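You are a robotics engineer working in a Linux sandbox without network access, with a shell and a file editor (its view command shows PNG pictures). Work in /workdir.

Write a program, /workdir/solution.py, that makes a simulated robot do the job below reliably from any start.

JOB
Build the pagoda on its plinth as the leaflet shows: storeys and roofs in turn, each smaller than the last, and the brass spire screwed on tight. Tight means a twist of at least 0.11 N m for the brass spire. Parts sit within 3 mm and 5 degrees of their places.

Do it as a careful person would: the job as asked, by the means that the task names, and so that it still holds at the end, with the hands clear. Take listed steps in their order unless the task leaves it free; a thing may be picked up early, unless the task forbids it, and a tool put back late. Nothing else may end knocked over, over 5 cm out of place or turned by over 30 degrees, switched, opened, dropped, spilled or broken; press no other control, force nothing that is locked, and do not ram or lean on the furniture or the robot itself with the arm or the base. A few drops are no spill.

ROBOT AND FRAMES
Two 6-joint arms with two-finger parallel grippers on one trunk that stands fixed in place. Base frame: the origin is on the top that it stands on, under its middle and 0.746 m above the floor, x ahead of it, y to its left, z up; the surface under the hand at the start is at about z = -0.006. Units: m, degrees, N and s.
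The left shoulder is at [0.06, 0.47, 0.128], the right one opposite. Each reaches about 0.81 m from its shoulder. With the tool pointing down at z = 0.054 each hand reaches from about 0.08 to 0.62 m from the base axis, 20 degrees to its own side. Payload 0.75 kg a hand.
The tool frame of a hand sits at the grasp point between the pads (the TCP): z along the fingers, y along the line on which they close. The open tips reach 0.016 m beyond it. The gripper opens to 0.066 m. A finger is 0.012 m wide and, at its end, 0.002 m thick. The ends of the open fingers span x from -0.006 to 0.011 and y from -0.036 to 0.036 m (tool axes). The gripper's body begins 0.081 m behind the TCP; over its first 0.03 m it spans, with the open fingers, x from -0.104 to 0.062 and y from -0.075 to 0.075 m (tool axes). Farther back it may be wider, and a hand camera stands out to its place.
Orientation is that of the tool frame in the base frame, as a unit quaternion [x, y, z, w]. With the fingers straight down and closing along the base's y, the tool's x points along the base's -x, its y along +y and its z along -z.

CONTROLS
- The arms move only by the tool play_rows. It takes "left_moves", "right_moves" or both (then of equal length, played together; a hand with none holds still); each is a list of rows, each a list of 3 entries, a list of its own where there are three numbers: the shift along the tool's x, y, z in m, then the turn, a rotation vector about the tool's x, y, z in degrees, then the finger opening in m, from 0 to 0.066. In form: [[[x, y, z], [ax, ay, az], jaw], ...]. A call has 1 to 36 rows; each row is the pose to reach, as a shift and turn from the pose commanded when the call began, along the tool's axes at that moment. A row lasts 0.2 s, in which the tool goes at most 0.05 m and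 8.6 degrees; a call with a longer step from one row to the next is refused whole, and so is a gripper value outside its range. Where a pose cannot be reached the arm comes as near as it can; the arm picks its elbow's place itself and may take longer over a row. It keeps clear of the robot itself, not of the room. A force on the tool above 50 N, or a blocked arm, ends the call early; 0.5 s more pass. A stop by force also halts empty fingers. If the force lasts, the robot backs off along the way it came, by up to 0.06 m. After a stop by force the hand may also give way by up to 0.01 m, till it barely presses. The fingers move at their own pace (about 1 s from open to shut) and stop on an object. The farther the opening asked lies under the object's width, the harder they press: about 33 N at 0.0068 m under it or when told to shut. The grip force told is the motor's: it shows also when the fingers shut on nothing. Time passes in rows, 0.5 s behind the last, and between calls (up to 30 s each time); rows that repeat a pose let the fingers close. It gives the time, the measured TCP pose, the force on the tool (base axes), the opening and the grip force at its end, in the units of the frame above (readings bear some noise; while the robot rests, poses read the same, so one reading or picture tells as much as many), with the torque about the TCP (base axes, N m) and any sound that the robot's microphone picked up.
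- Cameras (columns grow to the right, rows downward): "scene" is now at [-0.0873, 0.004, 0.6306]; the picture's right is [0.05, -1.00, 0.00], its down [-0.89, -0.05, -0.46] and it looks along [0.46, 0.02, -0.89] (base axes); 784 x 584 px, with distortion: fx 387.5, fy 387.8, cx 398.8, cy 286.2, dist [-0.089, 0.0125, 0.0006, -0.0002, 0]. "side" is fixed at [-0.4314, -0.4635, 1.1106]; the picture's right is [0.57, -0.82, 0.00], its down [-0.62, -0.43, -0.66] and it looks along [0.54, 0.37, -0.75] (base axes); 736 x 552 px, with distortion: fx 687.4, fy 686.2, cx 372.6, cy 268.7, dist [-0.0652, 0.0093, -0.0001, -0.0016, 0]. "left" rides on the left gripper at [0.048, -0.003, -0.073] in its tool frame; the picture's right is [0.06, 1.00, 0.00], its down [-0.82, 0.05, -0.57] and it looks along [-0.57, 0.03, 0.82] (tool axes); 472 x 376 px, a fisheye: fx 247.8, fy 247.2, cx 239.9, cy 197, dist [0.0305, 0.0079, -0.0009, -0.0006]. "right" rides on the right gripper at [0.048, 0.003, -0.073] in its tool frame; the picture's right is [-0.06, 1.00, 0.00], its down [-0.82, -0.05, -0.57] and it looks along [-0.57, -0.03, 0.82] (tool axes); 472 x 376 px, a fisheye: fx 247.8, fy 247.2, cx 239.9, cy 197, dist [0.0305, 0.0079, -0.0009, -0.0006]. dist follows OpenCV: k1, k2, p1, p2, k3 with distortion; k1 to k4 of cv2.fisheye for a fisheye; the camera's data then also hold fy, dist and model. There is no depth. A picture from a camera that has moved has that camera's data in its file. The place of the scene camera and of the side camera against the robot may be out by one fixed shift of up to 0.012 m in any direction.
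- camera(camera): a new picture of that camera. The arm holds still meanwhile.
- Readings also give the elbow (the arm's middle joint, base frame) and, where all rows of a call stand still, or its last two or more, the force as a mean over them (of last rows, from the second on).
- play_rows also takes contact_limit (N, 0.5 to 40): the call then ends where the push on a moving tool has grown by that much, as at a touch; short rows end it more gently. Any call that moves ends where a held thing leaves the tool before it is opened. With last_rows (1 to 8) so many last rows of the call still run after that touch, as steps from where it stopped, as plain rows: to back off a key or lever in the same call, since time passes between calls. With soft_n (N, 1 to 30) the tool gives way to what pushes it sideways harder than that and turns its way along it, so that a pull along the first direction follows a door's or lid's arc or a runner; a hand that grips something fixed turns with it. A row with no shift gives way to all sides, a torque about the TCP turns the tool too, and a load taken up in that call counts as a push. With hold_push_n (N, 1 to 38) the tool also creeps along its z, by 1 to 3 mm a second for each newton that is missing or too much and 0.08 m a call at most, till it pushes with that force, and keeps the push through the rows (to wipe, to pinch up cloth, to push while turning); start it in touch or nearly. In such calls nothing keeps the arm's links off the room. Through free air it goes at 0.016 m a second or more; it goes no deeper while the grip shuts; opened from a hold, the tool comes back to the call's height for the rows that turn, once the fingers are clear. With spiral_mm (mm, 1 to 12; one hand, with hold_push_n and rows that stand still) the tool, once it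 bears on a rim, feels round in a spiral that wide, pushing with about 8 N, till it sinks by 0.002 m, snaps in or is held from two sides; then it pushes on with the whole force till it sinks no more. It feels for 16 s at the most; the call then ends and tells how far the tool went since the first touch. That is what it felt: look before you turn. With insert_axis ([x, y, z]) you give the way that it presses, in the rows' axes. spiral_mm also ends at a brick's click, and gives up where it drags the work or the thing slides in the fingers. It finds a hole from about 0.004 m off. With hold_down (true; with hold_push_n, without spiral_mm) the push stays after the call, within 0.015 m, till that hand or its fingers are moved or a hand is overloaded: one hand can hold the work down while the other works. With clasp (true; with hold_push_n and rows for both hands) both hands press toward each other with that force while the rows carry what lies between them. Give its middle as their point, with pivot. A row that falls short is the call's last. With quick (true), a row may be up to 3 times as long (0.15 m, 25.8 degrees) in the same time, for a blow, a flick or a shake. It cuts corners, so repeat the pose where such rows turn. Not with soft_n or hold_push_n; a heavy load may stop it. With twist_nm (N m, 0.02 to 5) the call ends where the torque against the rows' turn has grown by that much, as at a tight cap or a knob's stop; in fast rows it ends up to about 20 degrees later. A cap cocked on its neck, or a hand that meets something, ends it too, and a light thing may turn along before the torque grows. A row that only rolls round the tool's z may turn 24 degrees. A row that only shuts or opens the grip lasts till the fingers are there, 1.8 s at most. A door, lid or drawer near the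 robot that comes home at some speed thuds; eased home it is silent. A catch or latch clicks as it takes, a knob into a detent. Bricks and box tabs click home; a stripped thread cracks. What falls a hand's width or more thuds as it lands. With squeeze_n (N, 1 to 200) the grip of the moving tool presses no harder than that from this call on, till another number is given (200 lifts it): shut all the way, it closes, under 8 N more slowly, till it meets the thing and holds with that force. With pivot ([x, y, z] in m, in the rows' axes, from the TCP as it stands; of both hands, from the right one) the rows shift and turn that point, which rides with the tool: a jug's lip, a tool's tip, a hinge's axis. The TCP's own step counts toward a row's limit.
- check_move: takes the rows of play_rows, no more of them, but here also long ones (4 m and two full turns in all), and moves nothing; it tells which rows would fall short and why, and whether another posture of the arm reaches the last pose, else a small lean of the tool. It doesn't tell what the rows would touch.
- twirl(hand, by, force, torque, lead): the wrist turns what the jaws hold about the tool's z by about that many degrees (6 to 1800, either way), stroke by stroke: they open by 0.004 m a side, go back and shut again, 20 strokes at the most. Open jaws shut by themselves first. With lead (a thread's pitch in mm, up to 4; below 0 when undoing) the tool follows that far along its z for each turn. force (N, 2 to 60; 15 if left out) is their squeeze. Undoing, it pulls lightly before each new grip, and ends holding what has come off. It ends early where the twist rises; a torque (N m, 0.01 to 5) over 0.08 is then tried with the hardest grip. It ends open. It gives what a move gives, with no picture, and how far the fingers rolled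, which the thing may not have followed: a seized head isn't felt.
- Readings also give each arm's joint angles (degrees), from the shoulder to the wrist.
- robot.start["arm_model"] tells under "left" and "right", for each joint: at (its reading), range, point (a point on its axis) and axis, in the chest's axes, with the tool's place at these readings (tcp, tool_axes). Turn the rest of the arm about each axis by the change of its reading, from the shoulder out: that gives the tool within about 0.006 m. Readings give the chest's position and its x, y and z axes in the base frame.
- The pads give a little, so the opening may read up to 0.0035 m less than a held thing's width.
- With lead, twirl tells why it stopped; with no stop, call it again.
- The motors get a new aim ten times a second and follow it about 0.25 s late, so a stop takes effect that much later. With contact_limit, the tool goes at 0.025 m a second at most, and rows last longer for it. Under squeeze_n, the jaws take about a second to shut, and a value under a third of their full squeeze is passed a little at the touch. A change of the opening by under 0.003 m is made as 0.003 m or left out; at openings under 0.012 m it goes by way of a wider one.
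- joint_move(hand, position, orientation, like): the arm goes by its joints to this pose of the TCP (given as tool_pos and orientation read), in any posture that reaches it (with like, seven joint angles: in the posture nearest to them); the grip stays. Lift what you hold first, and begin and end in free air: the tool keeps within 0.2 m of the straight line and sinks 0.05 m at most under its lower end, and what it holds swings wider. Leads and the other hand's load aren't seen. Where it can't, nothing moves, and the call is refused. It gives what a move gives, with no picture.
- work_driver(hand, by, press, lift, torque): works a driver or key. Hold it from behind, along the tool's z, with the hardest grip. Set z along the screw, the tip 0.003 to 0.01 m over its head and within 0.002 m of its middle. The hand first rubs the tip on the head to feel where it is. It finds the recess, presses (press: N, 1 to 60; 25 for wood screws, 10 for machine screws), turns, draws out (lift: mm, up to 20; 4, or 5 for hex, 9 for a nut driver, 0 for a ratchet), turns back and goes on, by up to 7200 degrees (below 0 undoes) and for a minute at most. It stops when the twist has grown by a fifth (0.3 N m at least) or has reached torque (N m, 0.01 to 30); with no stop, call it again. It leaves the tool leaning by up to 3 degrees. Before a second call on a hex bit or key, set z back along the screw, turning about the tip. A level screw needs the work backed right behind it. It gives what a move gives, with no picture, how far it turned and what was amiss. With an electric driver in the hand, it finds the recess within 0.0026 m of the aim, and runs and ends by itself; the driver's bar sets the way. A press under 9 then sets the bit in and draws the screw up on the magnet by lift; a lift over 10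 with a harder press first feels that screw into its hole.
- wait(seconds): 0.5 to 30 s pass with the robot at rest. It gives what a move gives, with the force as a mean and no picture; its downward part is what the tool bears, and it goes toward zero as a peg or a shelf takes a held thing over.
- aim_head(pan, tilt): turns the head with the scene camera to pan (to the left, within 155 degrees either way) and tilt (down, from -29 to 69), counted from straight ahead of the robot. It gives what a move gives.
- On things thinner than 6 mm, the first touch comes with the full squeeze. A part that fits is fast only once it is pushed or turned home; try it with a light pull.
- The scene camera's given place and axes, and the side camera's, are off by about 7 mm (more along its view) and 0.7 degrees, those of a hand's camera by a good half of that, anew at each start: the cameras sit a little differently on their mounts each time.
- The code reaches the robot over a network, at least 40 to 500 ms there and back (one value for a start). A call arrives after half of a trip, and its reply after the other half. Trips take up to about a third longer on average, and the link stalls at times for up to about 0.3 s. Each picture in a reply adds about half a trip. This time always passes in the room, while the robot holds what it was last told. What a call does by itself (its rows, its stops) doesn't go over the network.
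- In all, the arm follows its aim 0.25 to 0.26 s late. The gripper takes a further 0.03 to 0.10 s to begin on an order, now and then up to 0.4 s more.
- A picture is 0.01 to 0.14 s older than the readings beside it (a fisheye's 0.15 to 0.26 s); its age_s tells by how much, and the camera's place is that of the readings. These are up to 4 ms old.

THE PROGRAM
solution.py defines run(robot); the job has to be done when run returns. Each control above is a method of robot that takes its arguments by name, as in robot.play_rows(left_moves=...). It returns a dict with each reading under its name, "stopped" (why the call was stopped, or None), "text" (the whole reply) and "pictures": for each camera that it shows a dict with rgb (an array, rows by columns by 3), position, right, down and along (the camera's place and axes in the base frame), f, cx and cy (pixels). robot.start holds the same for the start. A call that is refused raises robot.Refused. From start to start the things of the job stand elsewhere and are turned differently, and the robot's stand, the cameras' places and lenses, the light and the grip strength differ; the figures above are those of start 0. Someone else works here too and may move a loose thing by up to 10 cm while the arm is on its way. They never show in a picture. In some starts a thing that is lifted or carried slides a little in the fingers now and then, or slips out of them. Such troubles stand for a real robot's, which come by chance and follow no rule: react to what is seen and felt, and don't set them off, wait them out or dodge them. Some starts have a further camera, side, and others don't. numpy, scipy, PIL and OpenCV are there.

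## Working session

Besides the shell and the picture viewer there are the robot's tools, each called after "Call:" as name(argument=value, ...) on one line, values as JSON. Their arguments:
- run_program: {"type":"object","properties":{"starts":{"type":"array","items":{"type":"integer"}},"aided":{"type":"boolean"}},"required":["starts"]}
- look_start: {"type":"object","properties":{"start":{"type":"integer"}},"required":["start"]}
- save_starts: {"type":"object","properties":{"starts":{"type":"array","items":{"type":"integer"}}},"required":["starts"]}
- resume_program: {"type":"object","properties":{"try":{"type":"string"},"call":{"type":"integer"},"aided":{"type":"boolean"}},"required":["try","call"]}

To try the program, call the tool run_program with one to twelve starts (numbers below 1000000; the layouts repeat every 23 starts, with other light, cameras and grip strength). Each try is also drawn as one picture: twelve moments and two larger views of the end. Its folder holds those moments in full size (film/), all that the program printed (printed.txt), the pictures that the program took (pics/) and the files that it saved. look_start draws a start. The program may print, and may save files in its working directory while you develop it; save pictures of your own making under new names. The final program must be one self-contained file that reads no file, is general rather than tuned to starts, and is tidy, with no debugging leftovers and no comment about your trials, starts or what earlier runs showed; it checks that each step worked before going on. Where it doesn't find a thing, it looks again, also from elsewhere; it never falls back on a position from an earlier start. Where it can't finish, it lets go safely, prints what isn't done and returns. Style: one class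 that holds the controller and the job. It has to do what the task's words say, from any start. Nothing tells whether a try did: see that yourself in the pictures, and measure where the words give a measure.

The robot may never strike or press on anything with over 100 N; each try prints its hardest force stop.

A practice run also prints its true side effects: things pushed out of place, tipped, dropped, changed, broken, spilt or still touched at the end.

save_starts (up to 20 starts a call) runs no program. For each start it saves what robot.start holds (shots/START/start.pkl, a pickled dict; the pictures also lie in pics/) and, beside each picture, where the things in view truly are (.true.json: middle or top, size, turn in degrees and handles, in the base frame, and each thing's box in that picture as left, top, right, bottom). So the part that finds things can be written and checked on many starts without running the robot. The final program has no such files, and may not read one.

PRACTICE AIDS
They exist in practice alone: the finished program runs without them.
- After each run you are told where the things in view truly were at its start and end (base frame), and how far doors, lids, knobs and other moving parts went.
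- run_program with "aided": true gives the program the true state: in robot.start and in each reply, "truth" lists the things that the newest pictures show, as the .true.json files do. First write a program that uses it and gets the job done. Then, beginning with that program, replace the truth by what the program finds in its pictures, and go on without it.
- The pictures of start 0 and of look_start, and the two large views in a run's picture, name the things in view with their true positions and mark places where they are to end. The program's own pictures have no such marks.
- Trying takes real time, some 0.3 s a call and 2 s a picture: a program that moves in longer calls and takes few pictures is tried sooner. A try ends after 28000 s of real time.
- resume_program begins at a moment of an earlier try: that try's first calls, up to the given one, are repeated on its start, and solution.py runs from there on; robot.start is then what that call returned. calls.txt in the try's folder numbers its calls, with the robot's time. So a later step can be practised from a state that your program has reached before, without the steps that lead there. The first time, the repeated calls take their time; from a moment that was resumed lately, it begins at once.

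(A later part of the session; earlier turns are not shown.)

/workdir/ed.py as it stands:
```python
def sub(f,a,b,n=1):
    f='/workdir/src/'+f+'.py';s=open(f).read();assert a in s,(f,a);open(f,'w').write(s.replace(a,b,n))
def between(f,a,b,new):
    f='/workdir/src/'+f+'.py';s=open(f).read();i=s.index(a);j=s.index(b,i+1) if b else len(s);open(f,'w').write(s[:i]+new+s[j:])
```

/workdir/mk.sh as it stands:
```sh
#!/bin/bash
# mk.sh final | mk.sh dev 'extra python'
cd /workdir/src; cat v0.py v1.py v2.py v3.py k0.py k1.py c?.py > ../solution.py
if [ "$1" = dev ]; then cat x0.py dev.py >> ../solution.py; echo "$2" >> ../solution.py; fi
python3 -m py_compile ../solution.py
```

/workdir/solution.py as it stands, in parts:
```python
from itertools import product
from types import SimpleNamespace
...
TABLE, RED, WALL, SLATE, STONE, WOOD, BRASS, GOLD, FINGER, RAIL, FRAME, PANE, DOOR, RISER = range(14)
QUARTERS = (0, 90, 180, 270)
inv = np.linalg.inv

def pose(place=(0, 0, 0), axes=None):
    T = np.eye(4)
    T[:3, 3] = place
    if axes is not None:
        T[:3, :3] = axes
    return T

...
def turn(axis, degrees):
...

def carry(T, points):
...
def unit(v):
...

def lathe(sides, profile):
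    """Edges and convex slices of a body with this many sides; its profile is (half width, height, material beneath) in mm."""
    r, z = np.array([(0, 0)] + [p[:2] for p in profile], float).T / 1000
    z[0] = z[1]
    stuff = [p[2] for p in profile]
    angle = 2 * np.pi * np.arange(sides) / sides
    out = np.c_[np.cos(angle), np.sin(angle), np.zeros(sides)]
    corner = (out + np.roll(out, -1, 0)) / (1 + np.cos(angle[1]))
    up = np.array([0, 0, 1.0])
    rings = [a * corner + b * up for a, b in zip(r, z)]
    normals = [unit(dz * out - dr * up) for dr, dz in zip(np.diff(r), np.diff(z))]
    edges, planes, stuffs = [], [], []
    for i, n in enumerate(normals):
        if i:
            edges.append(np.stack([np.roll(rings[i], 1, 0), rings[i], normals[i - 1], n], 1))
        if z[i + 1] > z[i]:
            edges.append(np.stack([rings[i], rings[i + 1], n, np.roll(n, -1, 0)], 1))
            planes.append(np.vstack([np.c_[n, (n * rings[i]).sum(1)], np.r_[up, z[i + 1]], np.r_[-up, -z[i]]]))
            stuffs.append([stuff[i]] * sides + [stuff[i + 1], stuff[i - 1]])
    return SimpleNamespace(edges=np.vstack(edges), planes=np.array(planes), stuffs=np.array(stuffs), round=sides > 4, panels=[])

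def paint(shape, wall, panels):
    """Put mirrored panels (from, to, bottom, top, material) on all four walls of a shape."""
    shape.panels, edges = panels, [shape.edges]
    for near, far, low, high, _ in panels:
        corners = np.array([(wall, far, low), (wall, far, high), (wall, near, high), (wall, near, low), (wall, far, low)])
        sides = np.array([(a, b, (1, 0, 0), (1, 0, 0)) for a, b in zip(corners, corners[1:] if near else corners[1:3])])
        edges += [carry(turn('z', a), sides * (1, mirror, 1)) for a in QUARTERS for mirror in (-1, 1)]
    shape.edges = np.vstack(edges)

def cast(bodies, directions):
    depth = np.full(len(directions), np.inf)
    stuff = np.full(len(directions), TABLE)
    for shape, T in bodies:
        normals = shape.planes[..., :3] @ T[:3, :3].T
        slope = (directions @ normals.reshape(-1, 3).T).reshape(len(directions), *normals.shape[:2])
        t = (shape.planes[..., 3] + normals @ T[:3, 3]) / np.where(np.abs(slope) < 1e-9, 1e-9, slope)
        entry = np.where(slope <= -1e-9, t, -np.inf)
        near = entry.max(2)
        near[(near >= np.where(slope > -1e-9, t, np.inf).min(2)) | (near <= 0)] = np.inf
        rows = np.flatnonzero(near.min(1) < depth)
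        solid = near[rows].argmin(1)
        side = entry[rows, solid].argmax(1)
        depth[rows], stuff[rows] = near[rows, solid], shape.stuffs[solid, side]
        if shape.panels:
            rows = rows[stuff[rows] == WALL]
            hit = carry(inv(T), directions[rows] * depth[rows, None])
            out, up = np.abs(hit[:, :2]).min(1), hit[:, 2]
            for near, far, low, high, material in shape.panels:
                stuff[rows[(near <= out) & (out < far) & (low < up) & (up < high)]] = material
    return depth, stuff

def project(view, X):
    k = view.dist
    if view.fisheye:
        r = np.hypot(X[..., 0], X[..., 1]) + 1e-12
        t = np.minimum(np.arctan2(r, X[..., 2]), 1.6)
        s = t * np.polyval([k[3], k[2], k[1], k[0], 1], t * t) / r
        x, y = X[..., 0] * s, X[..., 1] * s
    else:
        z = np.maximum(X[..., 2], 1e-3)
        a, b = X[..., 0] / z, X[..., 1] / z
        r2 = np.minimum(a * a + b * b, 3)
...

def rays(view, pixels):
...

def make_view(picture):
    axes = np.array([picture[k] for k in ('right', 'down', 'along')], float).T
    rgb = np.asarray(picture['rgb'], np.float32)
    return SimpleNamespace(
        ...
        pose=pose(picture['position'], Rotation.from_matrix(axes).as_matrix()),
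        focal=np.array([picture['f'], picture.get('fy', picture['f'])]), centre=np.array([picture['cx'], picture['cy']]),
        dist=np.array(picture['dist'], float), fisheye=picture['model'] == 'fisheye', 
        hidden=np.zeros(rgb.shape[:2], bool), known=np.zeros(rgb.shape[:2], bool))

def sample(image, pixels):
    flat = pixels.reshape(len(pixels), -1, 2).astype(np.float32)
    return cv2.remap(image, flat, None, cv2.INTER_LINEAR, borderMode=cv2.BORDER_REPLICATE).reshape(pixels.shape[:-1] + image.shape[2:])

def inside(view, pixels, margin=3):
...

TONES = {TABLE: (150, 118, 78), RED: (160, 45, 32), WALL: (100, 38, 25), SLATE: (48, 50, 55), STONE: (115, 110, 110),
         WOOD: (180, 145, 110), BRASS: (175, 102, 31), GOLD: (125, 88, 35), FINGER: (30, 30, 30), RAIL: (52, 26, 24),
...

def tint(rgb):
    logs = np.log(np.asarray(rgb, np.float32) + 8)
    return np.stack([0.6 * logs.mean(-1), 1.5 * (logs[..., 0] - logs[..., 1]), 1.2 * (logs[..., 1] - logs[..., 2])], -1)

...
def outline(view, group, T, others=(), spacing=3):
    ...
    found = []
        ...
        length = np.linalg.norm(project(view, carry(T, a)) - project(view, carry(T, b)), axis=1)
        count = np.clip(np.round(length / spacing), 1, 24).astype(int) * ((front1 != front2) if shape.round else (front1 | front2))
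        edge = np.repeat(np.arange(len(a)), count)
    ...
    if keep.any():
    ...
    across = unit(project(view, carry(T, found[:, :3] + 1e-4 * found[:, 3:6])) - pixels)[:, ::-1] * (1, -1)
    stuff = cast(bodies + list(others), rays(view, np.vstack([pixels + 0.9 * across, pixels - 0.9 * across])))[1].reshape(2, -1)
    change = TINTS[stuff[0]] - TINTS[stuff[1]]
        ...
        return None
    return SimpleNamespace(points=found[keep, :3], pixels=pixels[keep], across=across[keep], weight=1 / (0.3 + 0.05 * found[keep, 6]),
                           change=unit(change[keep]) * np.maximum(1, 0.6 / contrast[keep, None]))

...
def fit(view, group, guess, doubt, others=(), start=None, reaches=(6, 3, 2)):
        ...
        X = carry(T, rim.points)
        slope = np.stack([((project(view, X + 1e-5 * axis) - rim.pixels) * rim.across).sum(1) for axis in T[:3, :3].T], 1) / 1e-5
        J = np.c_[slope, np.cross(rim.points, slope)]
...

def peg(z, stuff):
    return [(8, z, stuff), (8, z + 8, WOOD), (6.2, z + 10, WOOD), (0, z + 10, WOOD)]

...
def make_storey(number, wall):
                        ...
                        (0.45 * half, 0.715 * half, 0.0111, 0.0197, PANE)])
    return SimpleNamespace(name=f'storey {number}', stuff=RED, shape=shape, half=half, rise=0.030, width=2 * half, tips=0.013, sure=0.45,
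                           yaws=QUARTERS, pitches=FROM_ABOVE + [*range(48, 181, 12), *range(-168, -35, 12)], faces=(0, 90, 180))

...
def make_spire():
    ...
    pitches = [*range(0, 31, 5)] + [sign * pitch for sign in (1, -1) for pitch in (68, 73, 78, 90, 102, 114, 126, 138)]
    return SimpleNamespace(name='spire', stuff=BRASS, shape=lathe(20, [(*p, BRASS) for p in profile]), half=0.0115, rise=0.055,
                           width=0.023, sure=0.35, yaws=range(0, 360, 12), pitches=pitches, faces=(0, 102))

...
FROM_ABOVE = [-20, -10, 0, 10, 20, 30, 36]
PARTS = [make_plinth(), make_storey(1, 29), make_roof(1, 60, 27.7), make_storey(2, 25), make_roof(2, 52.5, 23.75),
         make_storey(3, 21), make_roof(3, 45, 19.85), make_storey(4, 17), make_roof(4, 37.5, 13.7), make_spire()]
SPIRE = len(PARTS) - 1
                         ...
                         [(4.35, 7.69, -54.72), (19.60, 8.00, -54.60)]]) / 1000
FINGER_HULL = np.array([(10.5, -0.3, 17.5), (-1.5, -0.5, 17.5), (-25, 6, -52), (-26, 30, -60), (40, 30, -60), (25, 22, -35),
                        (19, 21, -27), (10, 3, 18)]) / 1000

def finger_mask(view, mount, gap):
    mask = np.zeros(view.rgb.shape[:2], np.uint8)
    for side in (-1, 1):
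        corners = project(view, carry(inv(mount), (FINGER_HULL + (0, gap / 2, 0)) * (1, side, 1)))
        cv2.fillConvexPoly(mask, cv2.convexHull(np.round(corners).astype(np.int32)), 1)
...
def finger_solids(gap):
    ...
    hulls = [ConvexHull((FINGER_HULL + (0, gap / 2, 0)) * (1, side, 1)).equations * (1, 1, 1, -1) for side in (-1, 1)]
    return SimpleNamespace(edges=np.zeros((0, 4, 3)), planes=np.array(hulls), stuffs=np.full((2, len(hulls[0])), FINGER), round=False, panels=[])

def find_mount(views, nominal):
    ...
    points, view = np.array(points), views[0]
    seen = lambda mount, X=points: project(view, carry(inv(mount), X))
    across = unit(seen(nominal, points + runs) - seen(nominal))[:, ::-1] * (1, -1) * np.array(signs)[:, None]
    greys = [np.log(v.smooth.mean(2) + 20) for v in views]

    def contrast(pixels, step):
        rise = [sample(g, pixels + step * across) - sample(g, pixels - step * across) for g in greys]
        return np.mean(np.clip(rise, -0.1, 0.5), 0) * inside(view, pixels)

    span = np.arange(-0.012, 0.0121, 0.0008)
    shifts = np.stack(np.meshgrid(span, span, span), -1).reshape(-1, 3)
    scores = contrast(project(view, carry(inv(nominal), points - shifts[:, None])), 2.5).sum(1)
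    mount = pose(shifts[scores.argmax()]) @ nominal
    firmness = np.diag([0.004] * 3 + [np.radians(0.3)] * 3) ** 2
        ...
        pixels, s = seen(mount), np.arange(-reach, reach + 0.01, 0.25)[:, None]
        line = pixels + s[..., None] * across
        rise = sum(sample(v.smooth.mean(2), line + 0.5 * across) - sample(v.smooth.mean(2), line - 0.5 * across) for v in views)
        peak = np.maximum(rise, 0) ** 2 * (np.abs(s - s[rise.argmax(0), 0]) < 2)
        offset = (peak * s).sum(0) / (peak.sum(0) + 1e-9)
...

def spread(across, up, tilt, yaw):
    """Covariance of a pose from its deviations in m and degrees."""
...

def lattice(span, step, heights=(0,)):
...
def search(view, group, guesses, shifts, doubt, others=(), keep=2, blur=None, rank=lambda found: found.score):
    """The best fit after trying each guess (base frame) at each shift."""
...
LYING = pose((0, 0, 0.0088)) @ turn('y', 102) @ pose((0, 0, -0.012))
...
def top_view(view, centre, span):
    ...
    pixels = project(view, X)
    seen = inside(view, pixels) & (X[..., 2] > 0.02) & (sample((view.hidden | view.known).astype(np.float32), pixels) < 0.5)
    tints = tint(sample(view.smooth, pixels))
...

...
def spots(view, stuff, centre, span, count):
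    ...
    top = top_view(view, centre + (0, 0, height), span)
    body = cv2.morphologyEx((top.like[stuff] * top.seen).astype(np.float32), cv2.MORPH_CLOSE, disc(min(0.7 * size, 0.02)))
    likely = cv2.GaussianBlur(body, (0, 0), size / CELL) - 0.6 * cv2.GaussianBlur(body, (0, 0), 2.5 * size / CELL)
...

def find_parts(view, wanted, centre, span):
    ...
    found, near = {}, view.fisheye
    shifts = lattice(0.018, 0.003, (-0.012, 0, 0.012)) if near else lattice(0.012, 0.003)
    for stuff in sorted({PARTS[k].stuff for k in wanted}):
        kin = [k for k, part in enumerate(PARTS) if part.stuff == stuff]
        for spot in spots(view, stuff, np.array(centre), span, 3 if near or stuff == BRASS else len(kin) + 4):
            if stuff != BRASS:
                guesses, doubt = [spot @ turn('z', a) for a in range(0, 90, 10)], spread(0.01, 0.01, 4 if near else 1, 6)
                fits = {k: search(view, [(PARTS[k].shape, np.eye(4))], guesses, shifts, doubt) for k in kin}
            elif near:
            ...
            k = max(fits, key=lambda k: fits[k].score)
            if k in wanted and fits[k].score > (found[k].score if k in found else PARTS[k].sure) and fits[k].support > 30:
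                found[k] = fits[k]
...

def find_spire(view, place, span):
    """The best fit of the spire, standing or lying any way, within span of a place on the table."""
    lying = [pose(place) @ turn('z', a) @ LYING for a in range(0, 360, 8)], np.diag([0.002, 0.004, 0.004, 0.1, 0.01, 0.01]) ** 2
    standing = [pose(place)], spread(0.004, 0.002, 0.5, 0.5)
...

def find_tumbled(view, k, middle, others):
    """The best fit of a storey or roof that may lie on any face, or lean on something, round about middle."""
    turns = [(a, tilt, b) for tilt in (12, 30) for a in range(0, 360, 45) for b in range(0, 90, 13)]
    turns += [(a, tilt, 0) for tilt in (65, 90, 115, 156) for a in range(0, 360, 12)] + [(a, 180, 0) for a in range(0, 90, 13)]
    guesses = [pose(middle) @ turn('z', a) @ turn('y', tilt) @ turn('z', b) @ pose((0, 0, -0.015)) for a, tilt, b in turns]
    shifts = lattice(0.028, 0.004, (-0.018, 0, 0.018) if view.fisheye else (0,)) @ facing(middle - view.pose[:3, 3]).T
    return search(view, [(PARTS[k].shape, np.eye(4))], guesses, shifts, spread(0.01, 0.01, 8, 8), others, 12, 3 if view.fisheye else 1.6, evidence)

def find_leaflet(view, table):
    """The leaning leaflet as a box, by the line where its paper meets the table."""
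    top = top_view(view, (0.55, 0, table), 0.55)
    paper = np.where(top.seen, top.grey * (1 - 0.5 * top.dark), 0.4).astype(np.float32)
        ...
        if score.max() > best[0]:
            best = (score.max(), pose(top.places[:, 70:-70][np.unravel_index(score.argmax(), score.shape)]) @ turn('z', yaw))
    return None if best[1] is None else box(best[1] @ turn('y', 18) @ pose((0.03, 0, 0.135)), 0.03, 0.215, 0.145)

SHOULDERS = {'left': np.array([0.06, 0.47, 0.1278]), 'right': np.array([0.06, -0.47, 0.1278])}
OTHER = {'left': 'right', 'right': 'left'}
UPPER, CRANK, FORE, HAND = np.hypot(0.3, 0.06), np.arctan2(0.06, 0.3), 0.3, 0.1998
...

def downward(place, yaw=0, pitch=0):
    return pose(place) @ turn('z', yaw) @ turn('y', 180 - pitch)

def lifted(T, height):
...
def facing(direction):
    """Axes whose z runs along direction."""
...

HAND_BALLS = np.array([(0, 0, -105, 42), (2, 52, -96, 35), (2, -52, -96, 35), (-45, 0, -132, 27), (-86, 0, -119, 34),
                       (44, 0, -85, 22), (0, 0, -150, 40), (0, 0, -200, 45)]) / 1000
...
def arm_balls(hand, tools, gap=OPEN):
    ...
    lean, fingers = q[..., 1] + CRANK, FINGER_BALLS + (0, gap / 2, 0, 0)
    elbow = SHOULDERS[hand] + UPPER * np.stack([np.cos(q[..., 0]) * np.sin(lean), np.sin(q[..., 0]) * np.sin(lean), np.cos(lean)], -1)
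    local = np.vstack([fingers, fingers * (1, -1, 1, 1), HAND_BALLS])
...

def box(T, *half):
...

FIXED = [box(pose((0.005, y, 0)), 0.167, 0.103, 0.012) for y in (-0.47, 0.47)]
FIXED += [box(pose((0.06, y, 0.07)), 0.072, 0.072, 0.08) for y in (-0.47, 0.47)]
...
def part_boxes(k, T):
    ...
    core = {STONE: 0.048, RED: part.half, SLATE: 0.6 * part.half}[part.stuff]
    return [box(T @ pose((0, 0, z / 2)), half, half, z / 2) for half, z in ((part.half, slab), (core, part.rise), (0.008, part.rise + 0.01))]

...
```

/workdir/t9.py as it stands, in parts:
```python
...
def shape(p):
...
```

```bash
cd /workdir && cp solution.py pre_tidy.py && cat > e.py <<'EOF'
from ed import *
import re
# v0
sub('v0','from itertools import product','''"""Builds the pagoda on its plinth and screws the spire on.

The parts are found by fitting models of their edges to the pictures. One hand sets each part on its peg while the
other hand's camera watches. Poses are 4 x 4 matrices, in the base frame unless said otherwise; a group is a list of
(shape, pose) that is fitted as one body.
"""
from itertools import product''')
sub('v0','def pose(place','# Poses\n\ndef pose(place')
sub('v0','def lathe(','# Shapes and cameras\n\ndef lathe(')
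sub('v0','''"""Edges and convex slices of a body with this many sides; its profile is (half width, height, material beneath) in mm."""''',
 '''"""Edges and convex slices of a many-sided body; its profile lists (half width, height, material beneath) in mm."""''')
sub('v0','''stuffs=np.array(stuffs), round=sides > 4, panels=[])''','''stuffs=np.array(stuffs),
                           round=sides > 4, panels=[])''')
sub('v0','''np.array([(wall, far, low), (wall, far, high), (wall, near, high), (wall, near, low), (wall, far, low)])''',
 '''[(wall, far, low), (wall, far, high), (wall, near, high), (wall, near, low), (wall, far, low)]''')
sub('v0','def cast(bodies, directions):\n','def cast(bodies, directions):\n    """Depth and material of the nearest body along each ray from the origin."""\n')
sub('v0','def project(view, X):\n','def project(view, X):\n    """Pixels of points in the camera\'s frame."""\n')
sub('v0','def make_view(picture):\n','def make_view(picture):\n    """A picture with its camera, and masks of what the robot hides and of what is known to be no loose part."""\n')
sub('v0',"""picture['f'])]), centre=np.array([picture['cx'], picture['cy']]),
        dist=np.array(picture['dist'], float), fisheye=picture['model'] == 'fisheye', 
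""","""picture['f'])]),
        centre=np.array([picture['cx'], picture['cy']]),
        dist=np.array(picture['dist'], float), fisheye=picture['model'] == 'fisheye',
""")
sub('v0','''    return cv2.remap(image, flat, None, cv2.INTER_LINEAR, borderMode=cv2.BORDER_REPLICATE).reshape(''','''    values = cv2.remap(image, flat, None, cv2.INTER_LINEAR, borderMode=cv2.BORDER_REPLICATE)
    return values.reshape(''')
# v1
sub('v1','TONES = {','# Fitting edges\n\nTONES = {')
sub('v1','def tint(rgb):\n','def tint(rgb):\n    """Lightness, redness and yellowness, on scales whose differences do not depend on the light."""\n')
sub('v1','''        count = np.clip(np.round(length / spacing), 1, 24).astype(int) * ((front1 != front2) if shape.round else (front1 | front2))''',
'''        shown = front1 != front2 if shape.round else front1 | front2
        count = np.clip(np.round(length / spacing), 1, 24).astype(int) * shown''')
sub('v1','''    stuff = cast(bodies + list(others), rays(view, np.vstack([pixels + 0.9 * across, pixels - 0.9 * across])))[1].reshape(2, -1)''',
'''    beside = np.vstack([pixels + 0.9 * across, pixels - 0.9 * across])
    stuff = cast(bodies + list(others), rays(view, beside))[1].reshape(2, -1)''')
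sub('v1','across=across[keep], weight=','across=across[keep],\n                           weight=')
sub('v1','''        slope = np.stack([((project(view, X + 1e-5 * axis) - rim.pixels) * rim.across).sum(1) for axis in T[:3, :3].T], 1) / 1e-5''',
'''        moved = [project(view, X + 1e-5 * axis) - rim.pixels for axis in T[:3, :3].T]
        slope = (moved * rim.across).sum(2).T / 1e-5''')
# v2
sub('v2','def peg(z','# The parts and the fingers\n\ndef peg(z')
sub('v2','''half=half, rise=0.030, width=2 * half, tips=0.013, sure=0.45,
                           yaws=QUARTERS, pitches=FROM_ABOVE + [*range(48, 181, 12), *range(-168, -35, 12)], faces=(0, 90, 180))''',
'''half=half, rise=0.030, width=2 * half,
                           tips=0.013, sure=0.45, yaws=QUARTERS, pitches=pitches, faces=(0, 90, 180))''')
sub('v2',"    return SimpleNamespace(name=f'storey","    pitches = FROM_ABOVE + [*range(48, 181, 12), *range(-168, -35, 12)]\n    return SimpleNamespace(name=f'storey")
sub('v2',"""    return SimpleNamespace(name='spire', stuff=BRASS, shape=lathe(20, [(*p, BRASS) for p in profile]), half=0.0115, rise=0.055,
                           width=0.023, sure=0.35,""","""    shape = lathe(20, [(*point, BRASS) for point in profile])
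    return SimpleNamespace(name='spire', stuff=BRASS, shape=shape, half=0.0115, rise=0.055, width=0.023,
                           sure=0.35,""")
sub('v2','''FINGER_HULL = np.array([(10.5, -0.3, 17.5), (-1.5, -0.5, 17.5), (-25, 6, -52), (-26, 30, -60), (40, 30, -60), (25, 22, -35),
                        (19, 21, -27), (10, 3, 18)]) / 1000
''','''FINGER_HULL = np.array([(10.5, -0.3, 17.5), (-1.5, -0.5, 17.5), (-25, 6, -52), (-26, 30, -60), (40, 30, -60),
                        (25, 22, -35), (19, 21, -27), (10, 3, 18)]) / 1000

def alone(k):
    """One part as a group."""
    return [(PARTS[k].shape, IDENT)]
''')
sub('v2','''planes=np.array(hulls), stuffs=''','''planes=np.array(hulls),
                           stuffs=''')
sub('v2','''    seen = lambda mount, X=points: project(view, carry(inv(mount), X))
    across = unit(seen(nominal, points + runs) - seen(nominal))[:, ::-1] * (1, -1) * np.array(signs)[:, None]
    greys = [np.log(v.smooth.mean(2) + 20) for v in views]

    def contrast(pixels, step):
        rise = [sample(g, pixels + step * across) - sample(g, pixels - step * across) for g in greys]
        return np.mean(np.clip(rise, -0.1, 0.5), 0) * inside(view, pixels)

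''','''    greys = [v.smooth.mean(2) for v in views]

    def seen(mount, X=points):
        return project(view, carry(inv(mount), X))

    def contrast(image, pixels, step):
        return sample(image, pixels + step * across) - sample(image, pixels - step * across)

    across = unit(seen(nominal, points + runs) - seen(nominal))[:, ::-1] * (1, -1) * np.array(signs)[:, None]
''')
sub('v2','''    scores = contrast(project(view, carry(inv(nominal), points - shifts[:, None])), 2.5).sum(1)
''','''    pixels = seen(nominal, points - shifts[:, None])
    rises = [contrast(np.log(grey + 20), pixels, 2.5) for grey in greys]
    scores = (np.clip(rises, -0.1, 0.5).mean(0) * inside(view, pixels)).sum(1)
''')
sub('v2','''        line = pixels + s[..., None] * across
        rise = sum(sample(v.smooth.mean(2), line + 0.5 * across) - sample(v.smooth.mean(2), line - 0.5 * across) for v in views)
''','''        rise = sum(contrast(grey, pixels + s[..., None] * across, 0.5) for grey in greys)
''')
# v3
sub('v3','def spread(','# Searching pictures\n\ndef spread(')
sub('v3','''    seen = inside(view, pixels) & (X[..., 2] > 0.02) & (sample((view.hidden | view.known).astype(np.float32), pixels) < 0.5)''',
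'''    masked = sample((view.hidden | view.known).astype(np.float32), pixels)
    seen = inside(view, pixels) & (X[..., 2] > 0.02) & (masked < 0.5)''')
sub('v3','''    body = cv2.morphologyEx((top.like[stuff] * top.seen).astype(np.float32), cv2.MORPH_CLOSE,''','''    body = (top.like[stuff] * top.seen).astype(np.float32)
    body = cv2.morphologyEx(body, cv2.MORPH_CLOSE,''')
sub('v3','''                guesses, doubt = [spot @ turn('z', a) for a in range(0, 90, 10)], spread(0.01, 0.01, 4 if near else 1, 6)
''','''                guesses = [spot @ turn('z', a) for a in range(0, 90, 10)]
''')
sub('v3','''else lattice(0.012, 0.003)
''','''else lattice(0.012, 0.003)
    doubt = spread(0.01, 0.01, 4 if near else 1, 6)
''')
sub('v3','''            if k in wanted and fits[k].score > (found[k].score if k in found else PARTS[k].sure) and''','''            least = found[k].score if k in found else PARTS[k].sure
            if k in wanted and fits[k].score > least and''')
between('v3',"    lying = [pose(place)","\ndef find_tumbled",'''    lying, rolled = [pose(place) @ turn('z', a) @ LYING for a in range(0, 360, 8)], [0.1, 0.01, 0.01]
    ways = [(lying, np.diag([0.002, 0.004, 0.004] + rolled) ** 2), ([pose(place)], spread(0.004, 0.002, 0.5, 0.5))]
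    return max((search(view, alone(SPIRE), guesses, lattice(span, 0.002), doubt, keep=4, blur=2, rank=evidence)
                for guesses, doubt in ways), key=evidence)
''')
between('v3',"    turns += [(a, tilt, 0)","\ndef find_leaflet",'''    turns += [(a, tilt, 0) for tilt in (65, 90, 115, 156) for a in range(0, 360, 12)]
    turns += [(a, 180, 0) for a in range(0, 90, 13)]
    guesses = [pose(middle) @ turn('z', a) @ turn('y', tilt) @ turn('z', b) @ pose((0, 0, -0.015))
               for a, tilt, b in turns]
    depths, blur = ((-0.018, 0, 0.018), 3) if view.fisheye else ((0,), 1.6)
    shifts = lattice(0.028, 0.004, depths) @ facing(middle - view.pose[:3, 3]).T
    return search(view, alone(k), guesses, shifts, spread(0.01, 0.01, 8, 8), others, keep=12, blur=blur, rank=evidence)
''')
sub('v3','''            best = (score.max(), pose(top.places[:, 70:-70][np.unravel_index(score.argmax(), score.shape)]) @ turn('z', yaw))''',
'''            place = top.places[:, 70:-70][np.unravel_index(score.argmax(), score.shape)]
            best = (score.max(), pose(place) @ turn('z', yaw))''')
# k0 k1
sub('k0','SHOULDERS = {','# The arms\n\nSHOULDERS = {')
sub('k0','def downward(place, yaw=0, pitch=0):\n','def downward(place, yaw=0, pitch=0):\n    """A tool pose with the fingers down, then tipped forward by pitch and turned by yaw."""\n')
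sub('k1','HAND_BALLS = ','# Room taken up\n\nHAND_BALLS = ')
sub('k1','''    elbow = SHOULDERS[hand] + UPPER * np.stack([np.cos(q[..., 0]) * np.sin(lean), np.sin(q[..., 0]) * np.sin(lean), np.cos(lean)], -1)''',
'''    along = np.stack([np.cos(q[..., 0]) * np.sin(lean), np.sin(q[..., 0]) * np.sin(lean), np.cos(lean)], -1)
    elbow = SHOULDERS[hand] + UPPER * along''')
sub('k1','''    return [box(T @ pose((0, 0, z / 2)), half, half, z / 2) for half, z in ((part.half, slab), (core, part.rise), (0.008, part.rise + 0.01))]''',
'''    blocks = (part.half, slab), (core, part.rise), (0.008, part.rise + 0.01)
    return [box(T @ pose((0, 0, z / 2)), half, half, z / 2) for half, z in blocks]''')
sub('k1','FIXED = [box(',"# The robot's own stand: the arms' plates and bases, and the post of the head.\nFIXED = [box(")
for f in ('v3','c0','c1','c2'):
    p=f'/workdir/src/{f}.py';s=open(p).read()
    s=re.sub(r'\[\(PARTS\[(\w+)\]\.shape, np\.eye\(4\)\)\]',r'alone(\1)',s);open(p,'w').write(s)
sub('v2','IDENT','np.eye(4)')
EOF
python3 e.py && ./mk.sh final && grep -n "alone(" solution.py | wc -l && awk 'length($0)>120{print FILENAME": "$0}' src/v?.py src/k?.py src/c?.py | sed 's/src\///'
```

```text
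7
v2.py:             x = np.linalg.solve(J.T @ (J * weight[:, None]) + inv(firmness), J.T @ (weight * offset) - inv(firmness) @ strayed)
c0.py:     return downward((0, 0, depth + 0.005), yaw, pitch) @ pose((0, 0, 0.005 / max(np.cos(np.radians(pitch)), 0.8))) @ inv(TIPS)
c0.py:     """Tool pose in the spire's axes: from the side with the pads' middle on its foot, from above with the wrist's axis."""
c0.py:         straight, swung = lifted(forward(hand, q), 0.02), forward(hand, np.clip(q - np.radians([0, 3, 0, 0, 0, 0]), *STOPS))
c0.py:                 self.note(self.robot.joint_move(hand=hand, position=T[:3, 3].tolist(), like=list(self.reply[hand + '_joint angles']),
c0.py:         """Move the tool straight by step (base axes); unless that goes onward, joints that turn back are freed from their friction."""
c0.py:         free = np.where(slip * change < 0, np.sign(change) * 1.6 * STICTION, 0) * (np.abs(change) > 0.5 * STICTION) * (not onward)
c0.py:         if np.abs(self.aim[hand] - self.read[hand] - lead).max() < np.radians(0.7) and apart(goal, self.tool(hand))[0] < 0.012:
c0.py:             self.play(hand, [back, back, q + lead - trend * 0.6, q + lead - trend * 0.25, q + lead, q + lead], rest=0, stride=0.025)
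c0.py:         return self.places[0] @ (self.stack[k] if k < len(self.stack) else self.stack[-1] @ pose((0, 0, PARTS[k - 1].rise)))
c0.py:             points = carry(load.pose, part_balls(load.k)) @ np.swapaxes(tools[..., :3, :3], -1, -2) + tools[..., None, :3, 3]
c0.py:         """The least distance of the arm and its load from anything, at each tool pose; low leaves out fingers over the table."""
c0.py:         gaps = clearance(FIXED + [HEAD] + [self.leaflet] * bool(self.leaflet) + self.things(without), centres, radii).min(-1)
c0.py:             gaps = np.minimum(gaps, (np.linalg.norm(centres[..., None, :] - far, axis=-1) - sizes).min(-1) - radii - 0.02)
c0.py:         hull = [box(self.level(k), PARTS[k].half, PARTS[k].half, 0.03) for k in range(2, len(self.stack), 2) if k not in without]
c0.py:         plates = search(view, PLATES, [turn('z', a) for a in (-1, 0, 1)], lattice(0.032, 0.004, np.arange(-0.032, 0.033, 0.008)),
c0.py:         """Look over the table with the head and note all that lies there; needed parts that it misses are searched for."""
c0.py:         return [(PARTS[j].shape, inv(view.pose) @ T) for j, T in self.poses([k]).items() if np.linalg.norm(T[:2, 3] - place[:2]) < 0.14]
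c0.py:         centres = [(x, side * y) for side in (1, -1) for x, y in ((0.5, 0.08), (0.3, 0.2), (0.5, 0.35), (0.1, 0.2), (0.3, 0.55), (-0.08, 0.22))]
c0.py:         """Fit a group near its guessed pose in a hand's picture; with learn, what differs corrects the joints' offsets."""
c0.py:         J = np.stack([untwist(inv(guess) @ forward(hand, q) @ inv(forward(hand, q + 1e-5 * e)) @ guess) for e in np.eye(6)], 1) / 1e-5
c0.py:             leans = [s * np.sqrt(value) * axis for value, axis in zip(values, axes.T) if value > 0.03 ** 2 for s in (-1.3, 1.3)]
c0.py:             found = search(view, group, [guess @ twist(np.r_[0, 0, 0, lean]) for lean in [np.zeros(3)] + leans], shifts, doubt, others, 3)
c0.py:             fits = [self.sight(hand, view, group, guess, 0.035 if first else 0.007, vague, others, first and not fallen)]
c1.py:         """How comfortably the arm takes each of these grips on a part and leaves upward: below 0 it cannot, 1 is ample."""
c1.py:             ease[able] = np.minimum(ease[able], np.minimum(0.15 + room / 0.03, self.berth(hand, grips[able], without) / 0.05))
c1.py:                 taste = 1 - 0.03 * np.abs(q[:, 5] + q[:, 3]) - 0.17 * np.abs(np.arccos(np.clip(-tools[:, 2, 2], -1, 1)) - 0.26) - 0.06 * (pitch < 0)
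c1.py:                     taste *= [0.4 if side == hand and np.all(np.less(apart(tool, near), (0.03, 15))) else 1 for near in tools]
c1.py:                 best[hand, pitch] = SimpleNamespace(k=k, hand=hand, yaw=PARTS[k].yaws[at], pitch=pitch, hold=holds[at], ease=ease[at])
c1.py:         """Put a part upright where a taker can have it, or else on a face from which that can be done; tells whether it could."""
c1.py:         """Narrow the fingers and take them down to goal, in short steps at the end; tells by how much they stay short of it."""
c1.py:         found = search(view, group, guesses, lattice(0.008, 0.002, (-0.008, -0.004, 0, 0.004)), spread(0.003, 0.003, 2, 2), keep=3)
c1.py:         """A pose on the free table in which to let a part go onto this face, handy also for one of the heirs (hand, pitch)."""
c1.py:         later = {hand: [settled(k, rest, 45) @ grip(k, yaw, pitch) for side, pitch in heirs if side == hand for yaw in PARTS[k].yaws]
c1.py:         for place in sorted(self.free_spots(1.42 * max(PARTS[k].half, 0.028) + 0.02, [k]), key=lambda place: np.linalg.norm(place - near)):
c1.py:                 ease = np.minimum(ease, np.max([self.merit(hand, spots[:, None] @ later[hand], k).max(1) for hand in later], 0))
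c1.py:         found = self.sight(eye, view, self.tower(), self.level(len(self.stack)), 0.035, spread(0.004, 0.004, 0.6, 1.5), others, True)
c1.py:             found = max(found, search(view, tower[-4:], [self.seat], lattice(0.009, 0.0015), doubt, others), key=evidence)
c1.py:             if attempt and near and np.degrees(abs(miss[5])) < 1 + 0.15 * attempt and np.degrees(np.linalg.norm(miss[3:5])) < 2.5:
c1.py:             self.approach(hand, self.tool(hand) @ load.pose @ twist(share * untwist(inv(offset) @ hover)) @ inv(load.pose), load.pose[:3, 3])
c1.py:         self.find_seat(eye, view, [(shape, inv(view.pose) @ self.tool(hand) @ load.pose @ T) for shape, T in self.handful(hand)])
c1.py:             if not nudge and height < 0.01:  # A part on top of the peg that seems lower than that is nearer than it seems.
c2.py:                 tools = [lifted(axis, z) @ spire_grip(yaw + a, pitch) for a in np.linspace(-swing, swing, 7) for z in (0, 0.012)]
c2.py:                 ease = min(slack(hand, tools, self.trim[hand]).min() / 2, self.room(hand, tools, range(SPIRE + 1), other=NOTHING).min() / 0.015)
c2.py:         """Whether the spire at this height has sunk onto the thread; in doubt a light pull tells, as the roof comes along."""
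c2.py:             if attempt and 0.0105 < height < 0.016 and aside < min(0.0005 + 0.0001 * attempt, 0.001) and np.linalg.norm(lean) < 0.04:
c2.py:                 self.approach(hand, self.tool(hand) @ load.pose @ inv(offset) @ hover @ inv(load.pose), load.pose[:3, 3], 0.0007)
c2.py:         stands = search(view, [(spire, np.eye(4))], [lifted(self.seat, 0.004)], lattice(0, 1, np.arange(-0.004, 0.0041, 0.001)),
c2.py:         self.clasp = SimpleNamespace(axis=pose(self.seat[:3, 3] - 0.006 * DOWN), yaw=yaw + now, pitch=pitch, slip=np.zeros(6), lead=np.zeros(6))
c2.py:             self.swivel(hand, max(end, self.clasp.yaw - angle), 6 if free else 22, step, twist_nm=float(max(TIGHT - torque, 0.14)))
c2.py:         """Measure with the head how each roof sits over the plinth; tells the largest share of a tolerance that is used.
c2.py:             tools = [lifted(axis, z) @ spire_grip(yaw + a, pitch) for a in (twisted, *swings(back)[:2]) for z in (-0.012, 0.02)]
c2.py:             return min(slack(hand, tools).min() / 8, self.room(hand, tools, range(SPIRE + 1)).min() / 0.02, 1) - 0.01 * pitch + 0.02 * back
c2.py:         yaw, pitch, back = max(product(heading(self.places[0]) + QUARTERS, range(0, 41, 5), [0] + [astray / 2, astray] * int(astray > 12)),
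c3.py:         missing = [f'the {part.name} is not set' for part in PARTS[len(self.stack):]] + ['the spire is not tight'] * (not self.tight)
```

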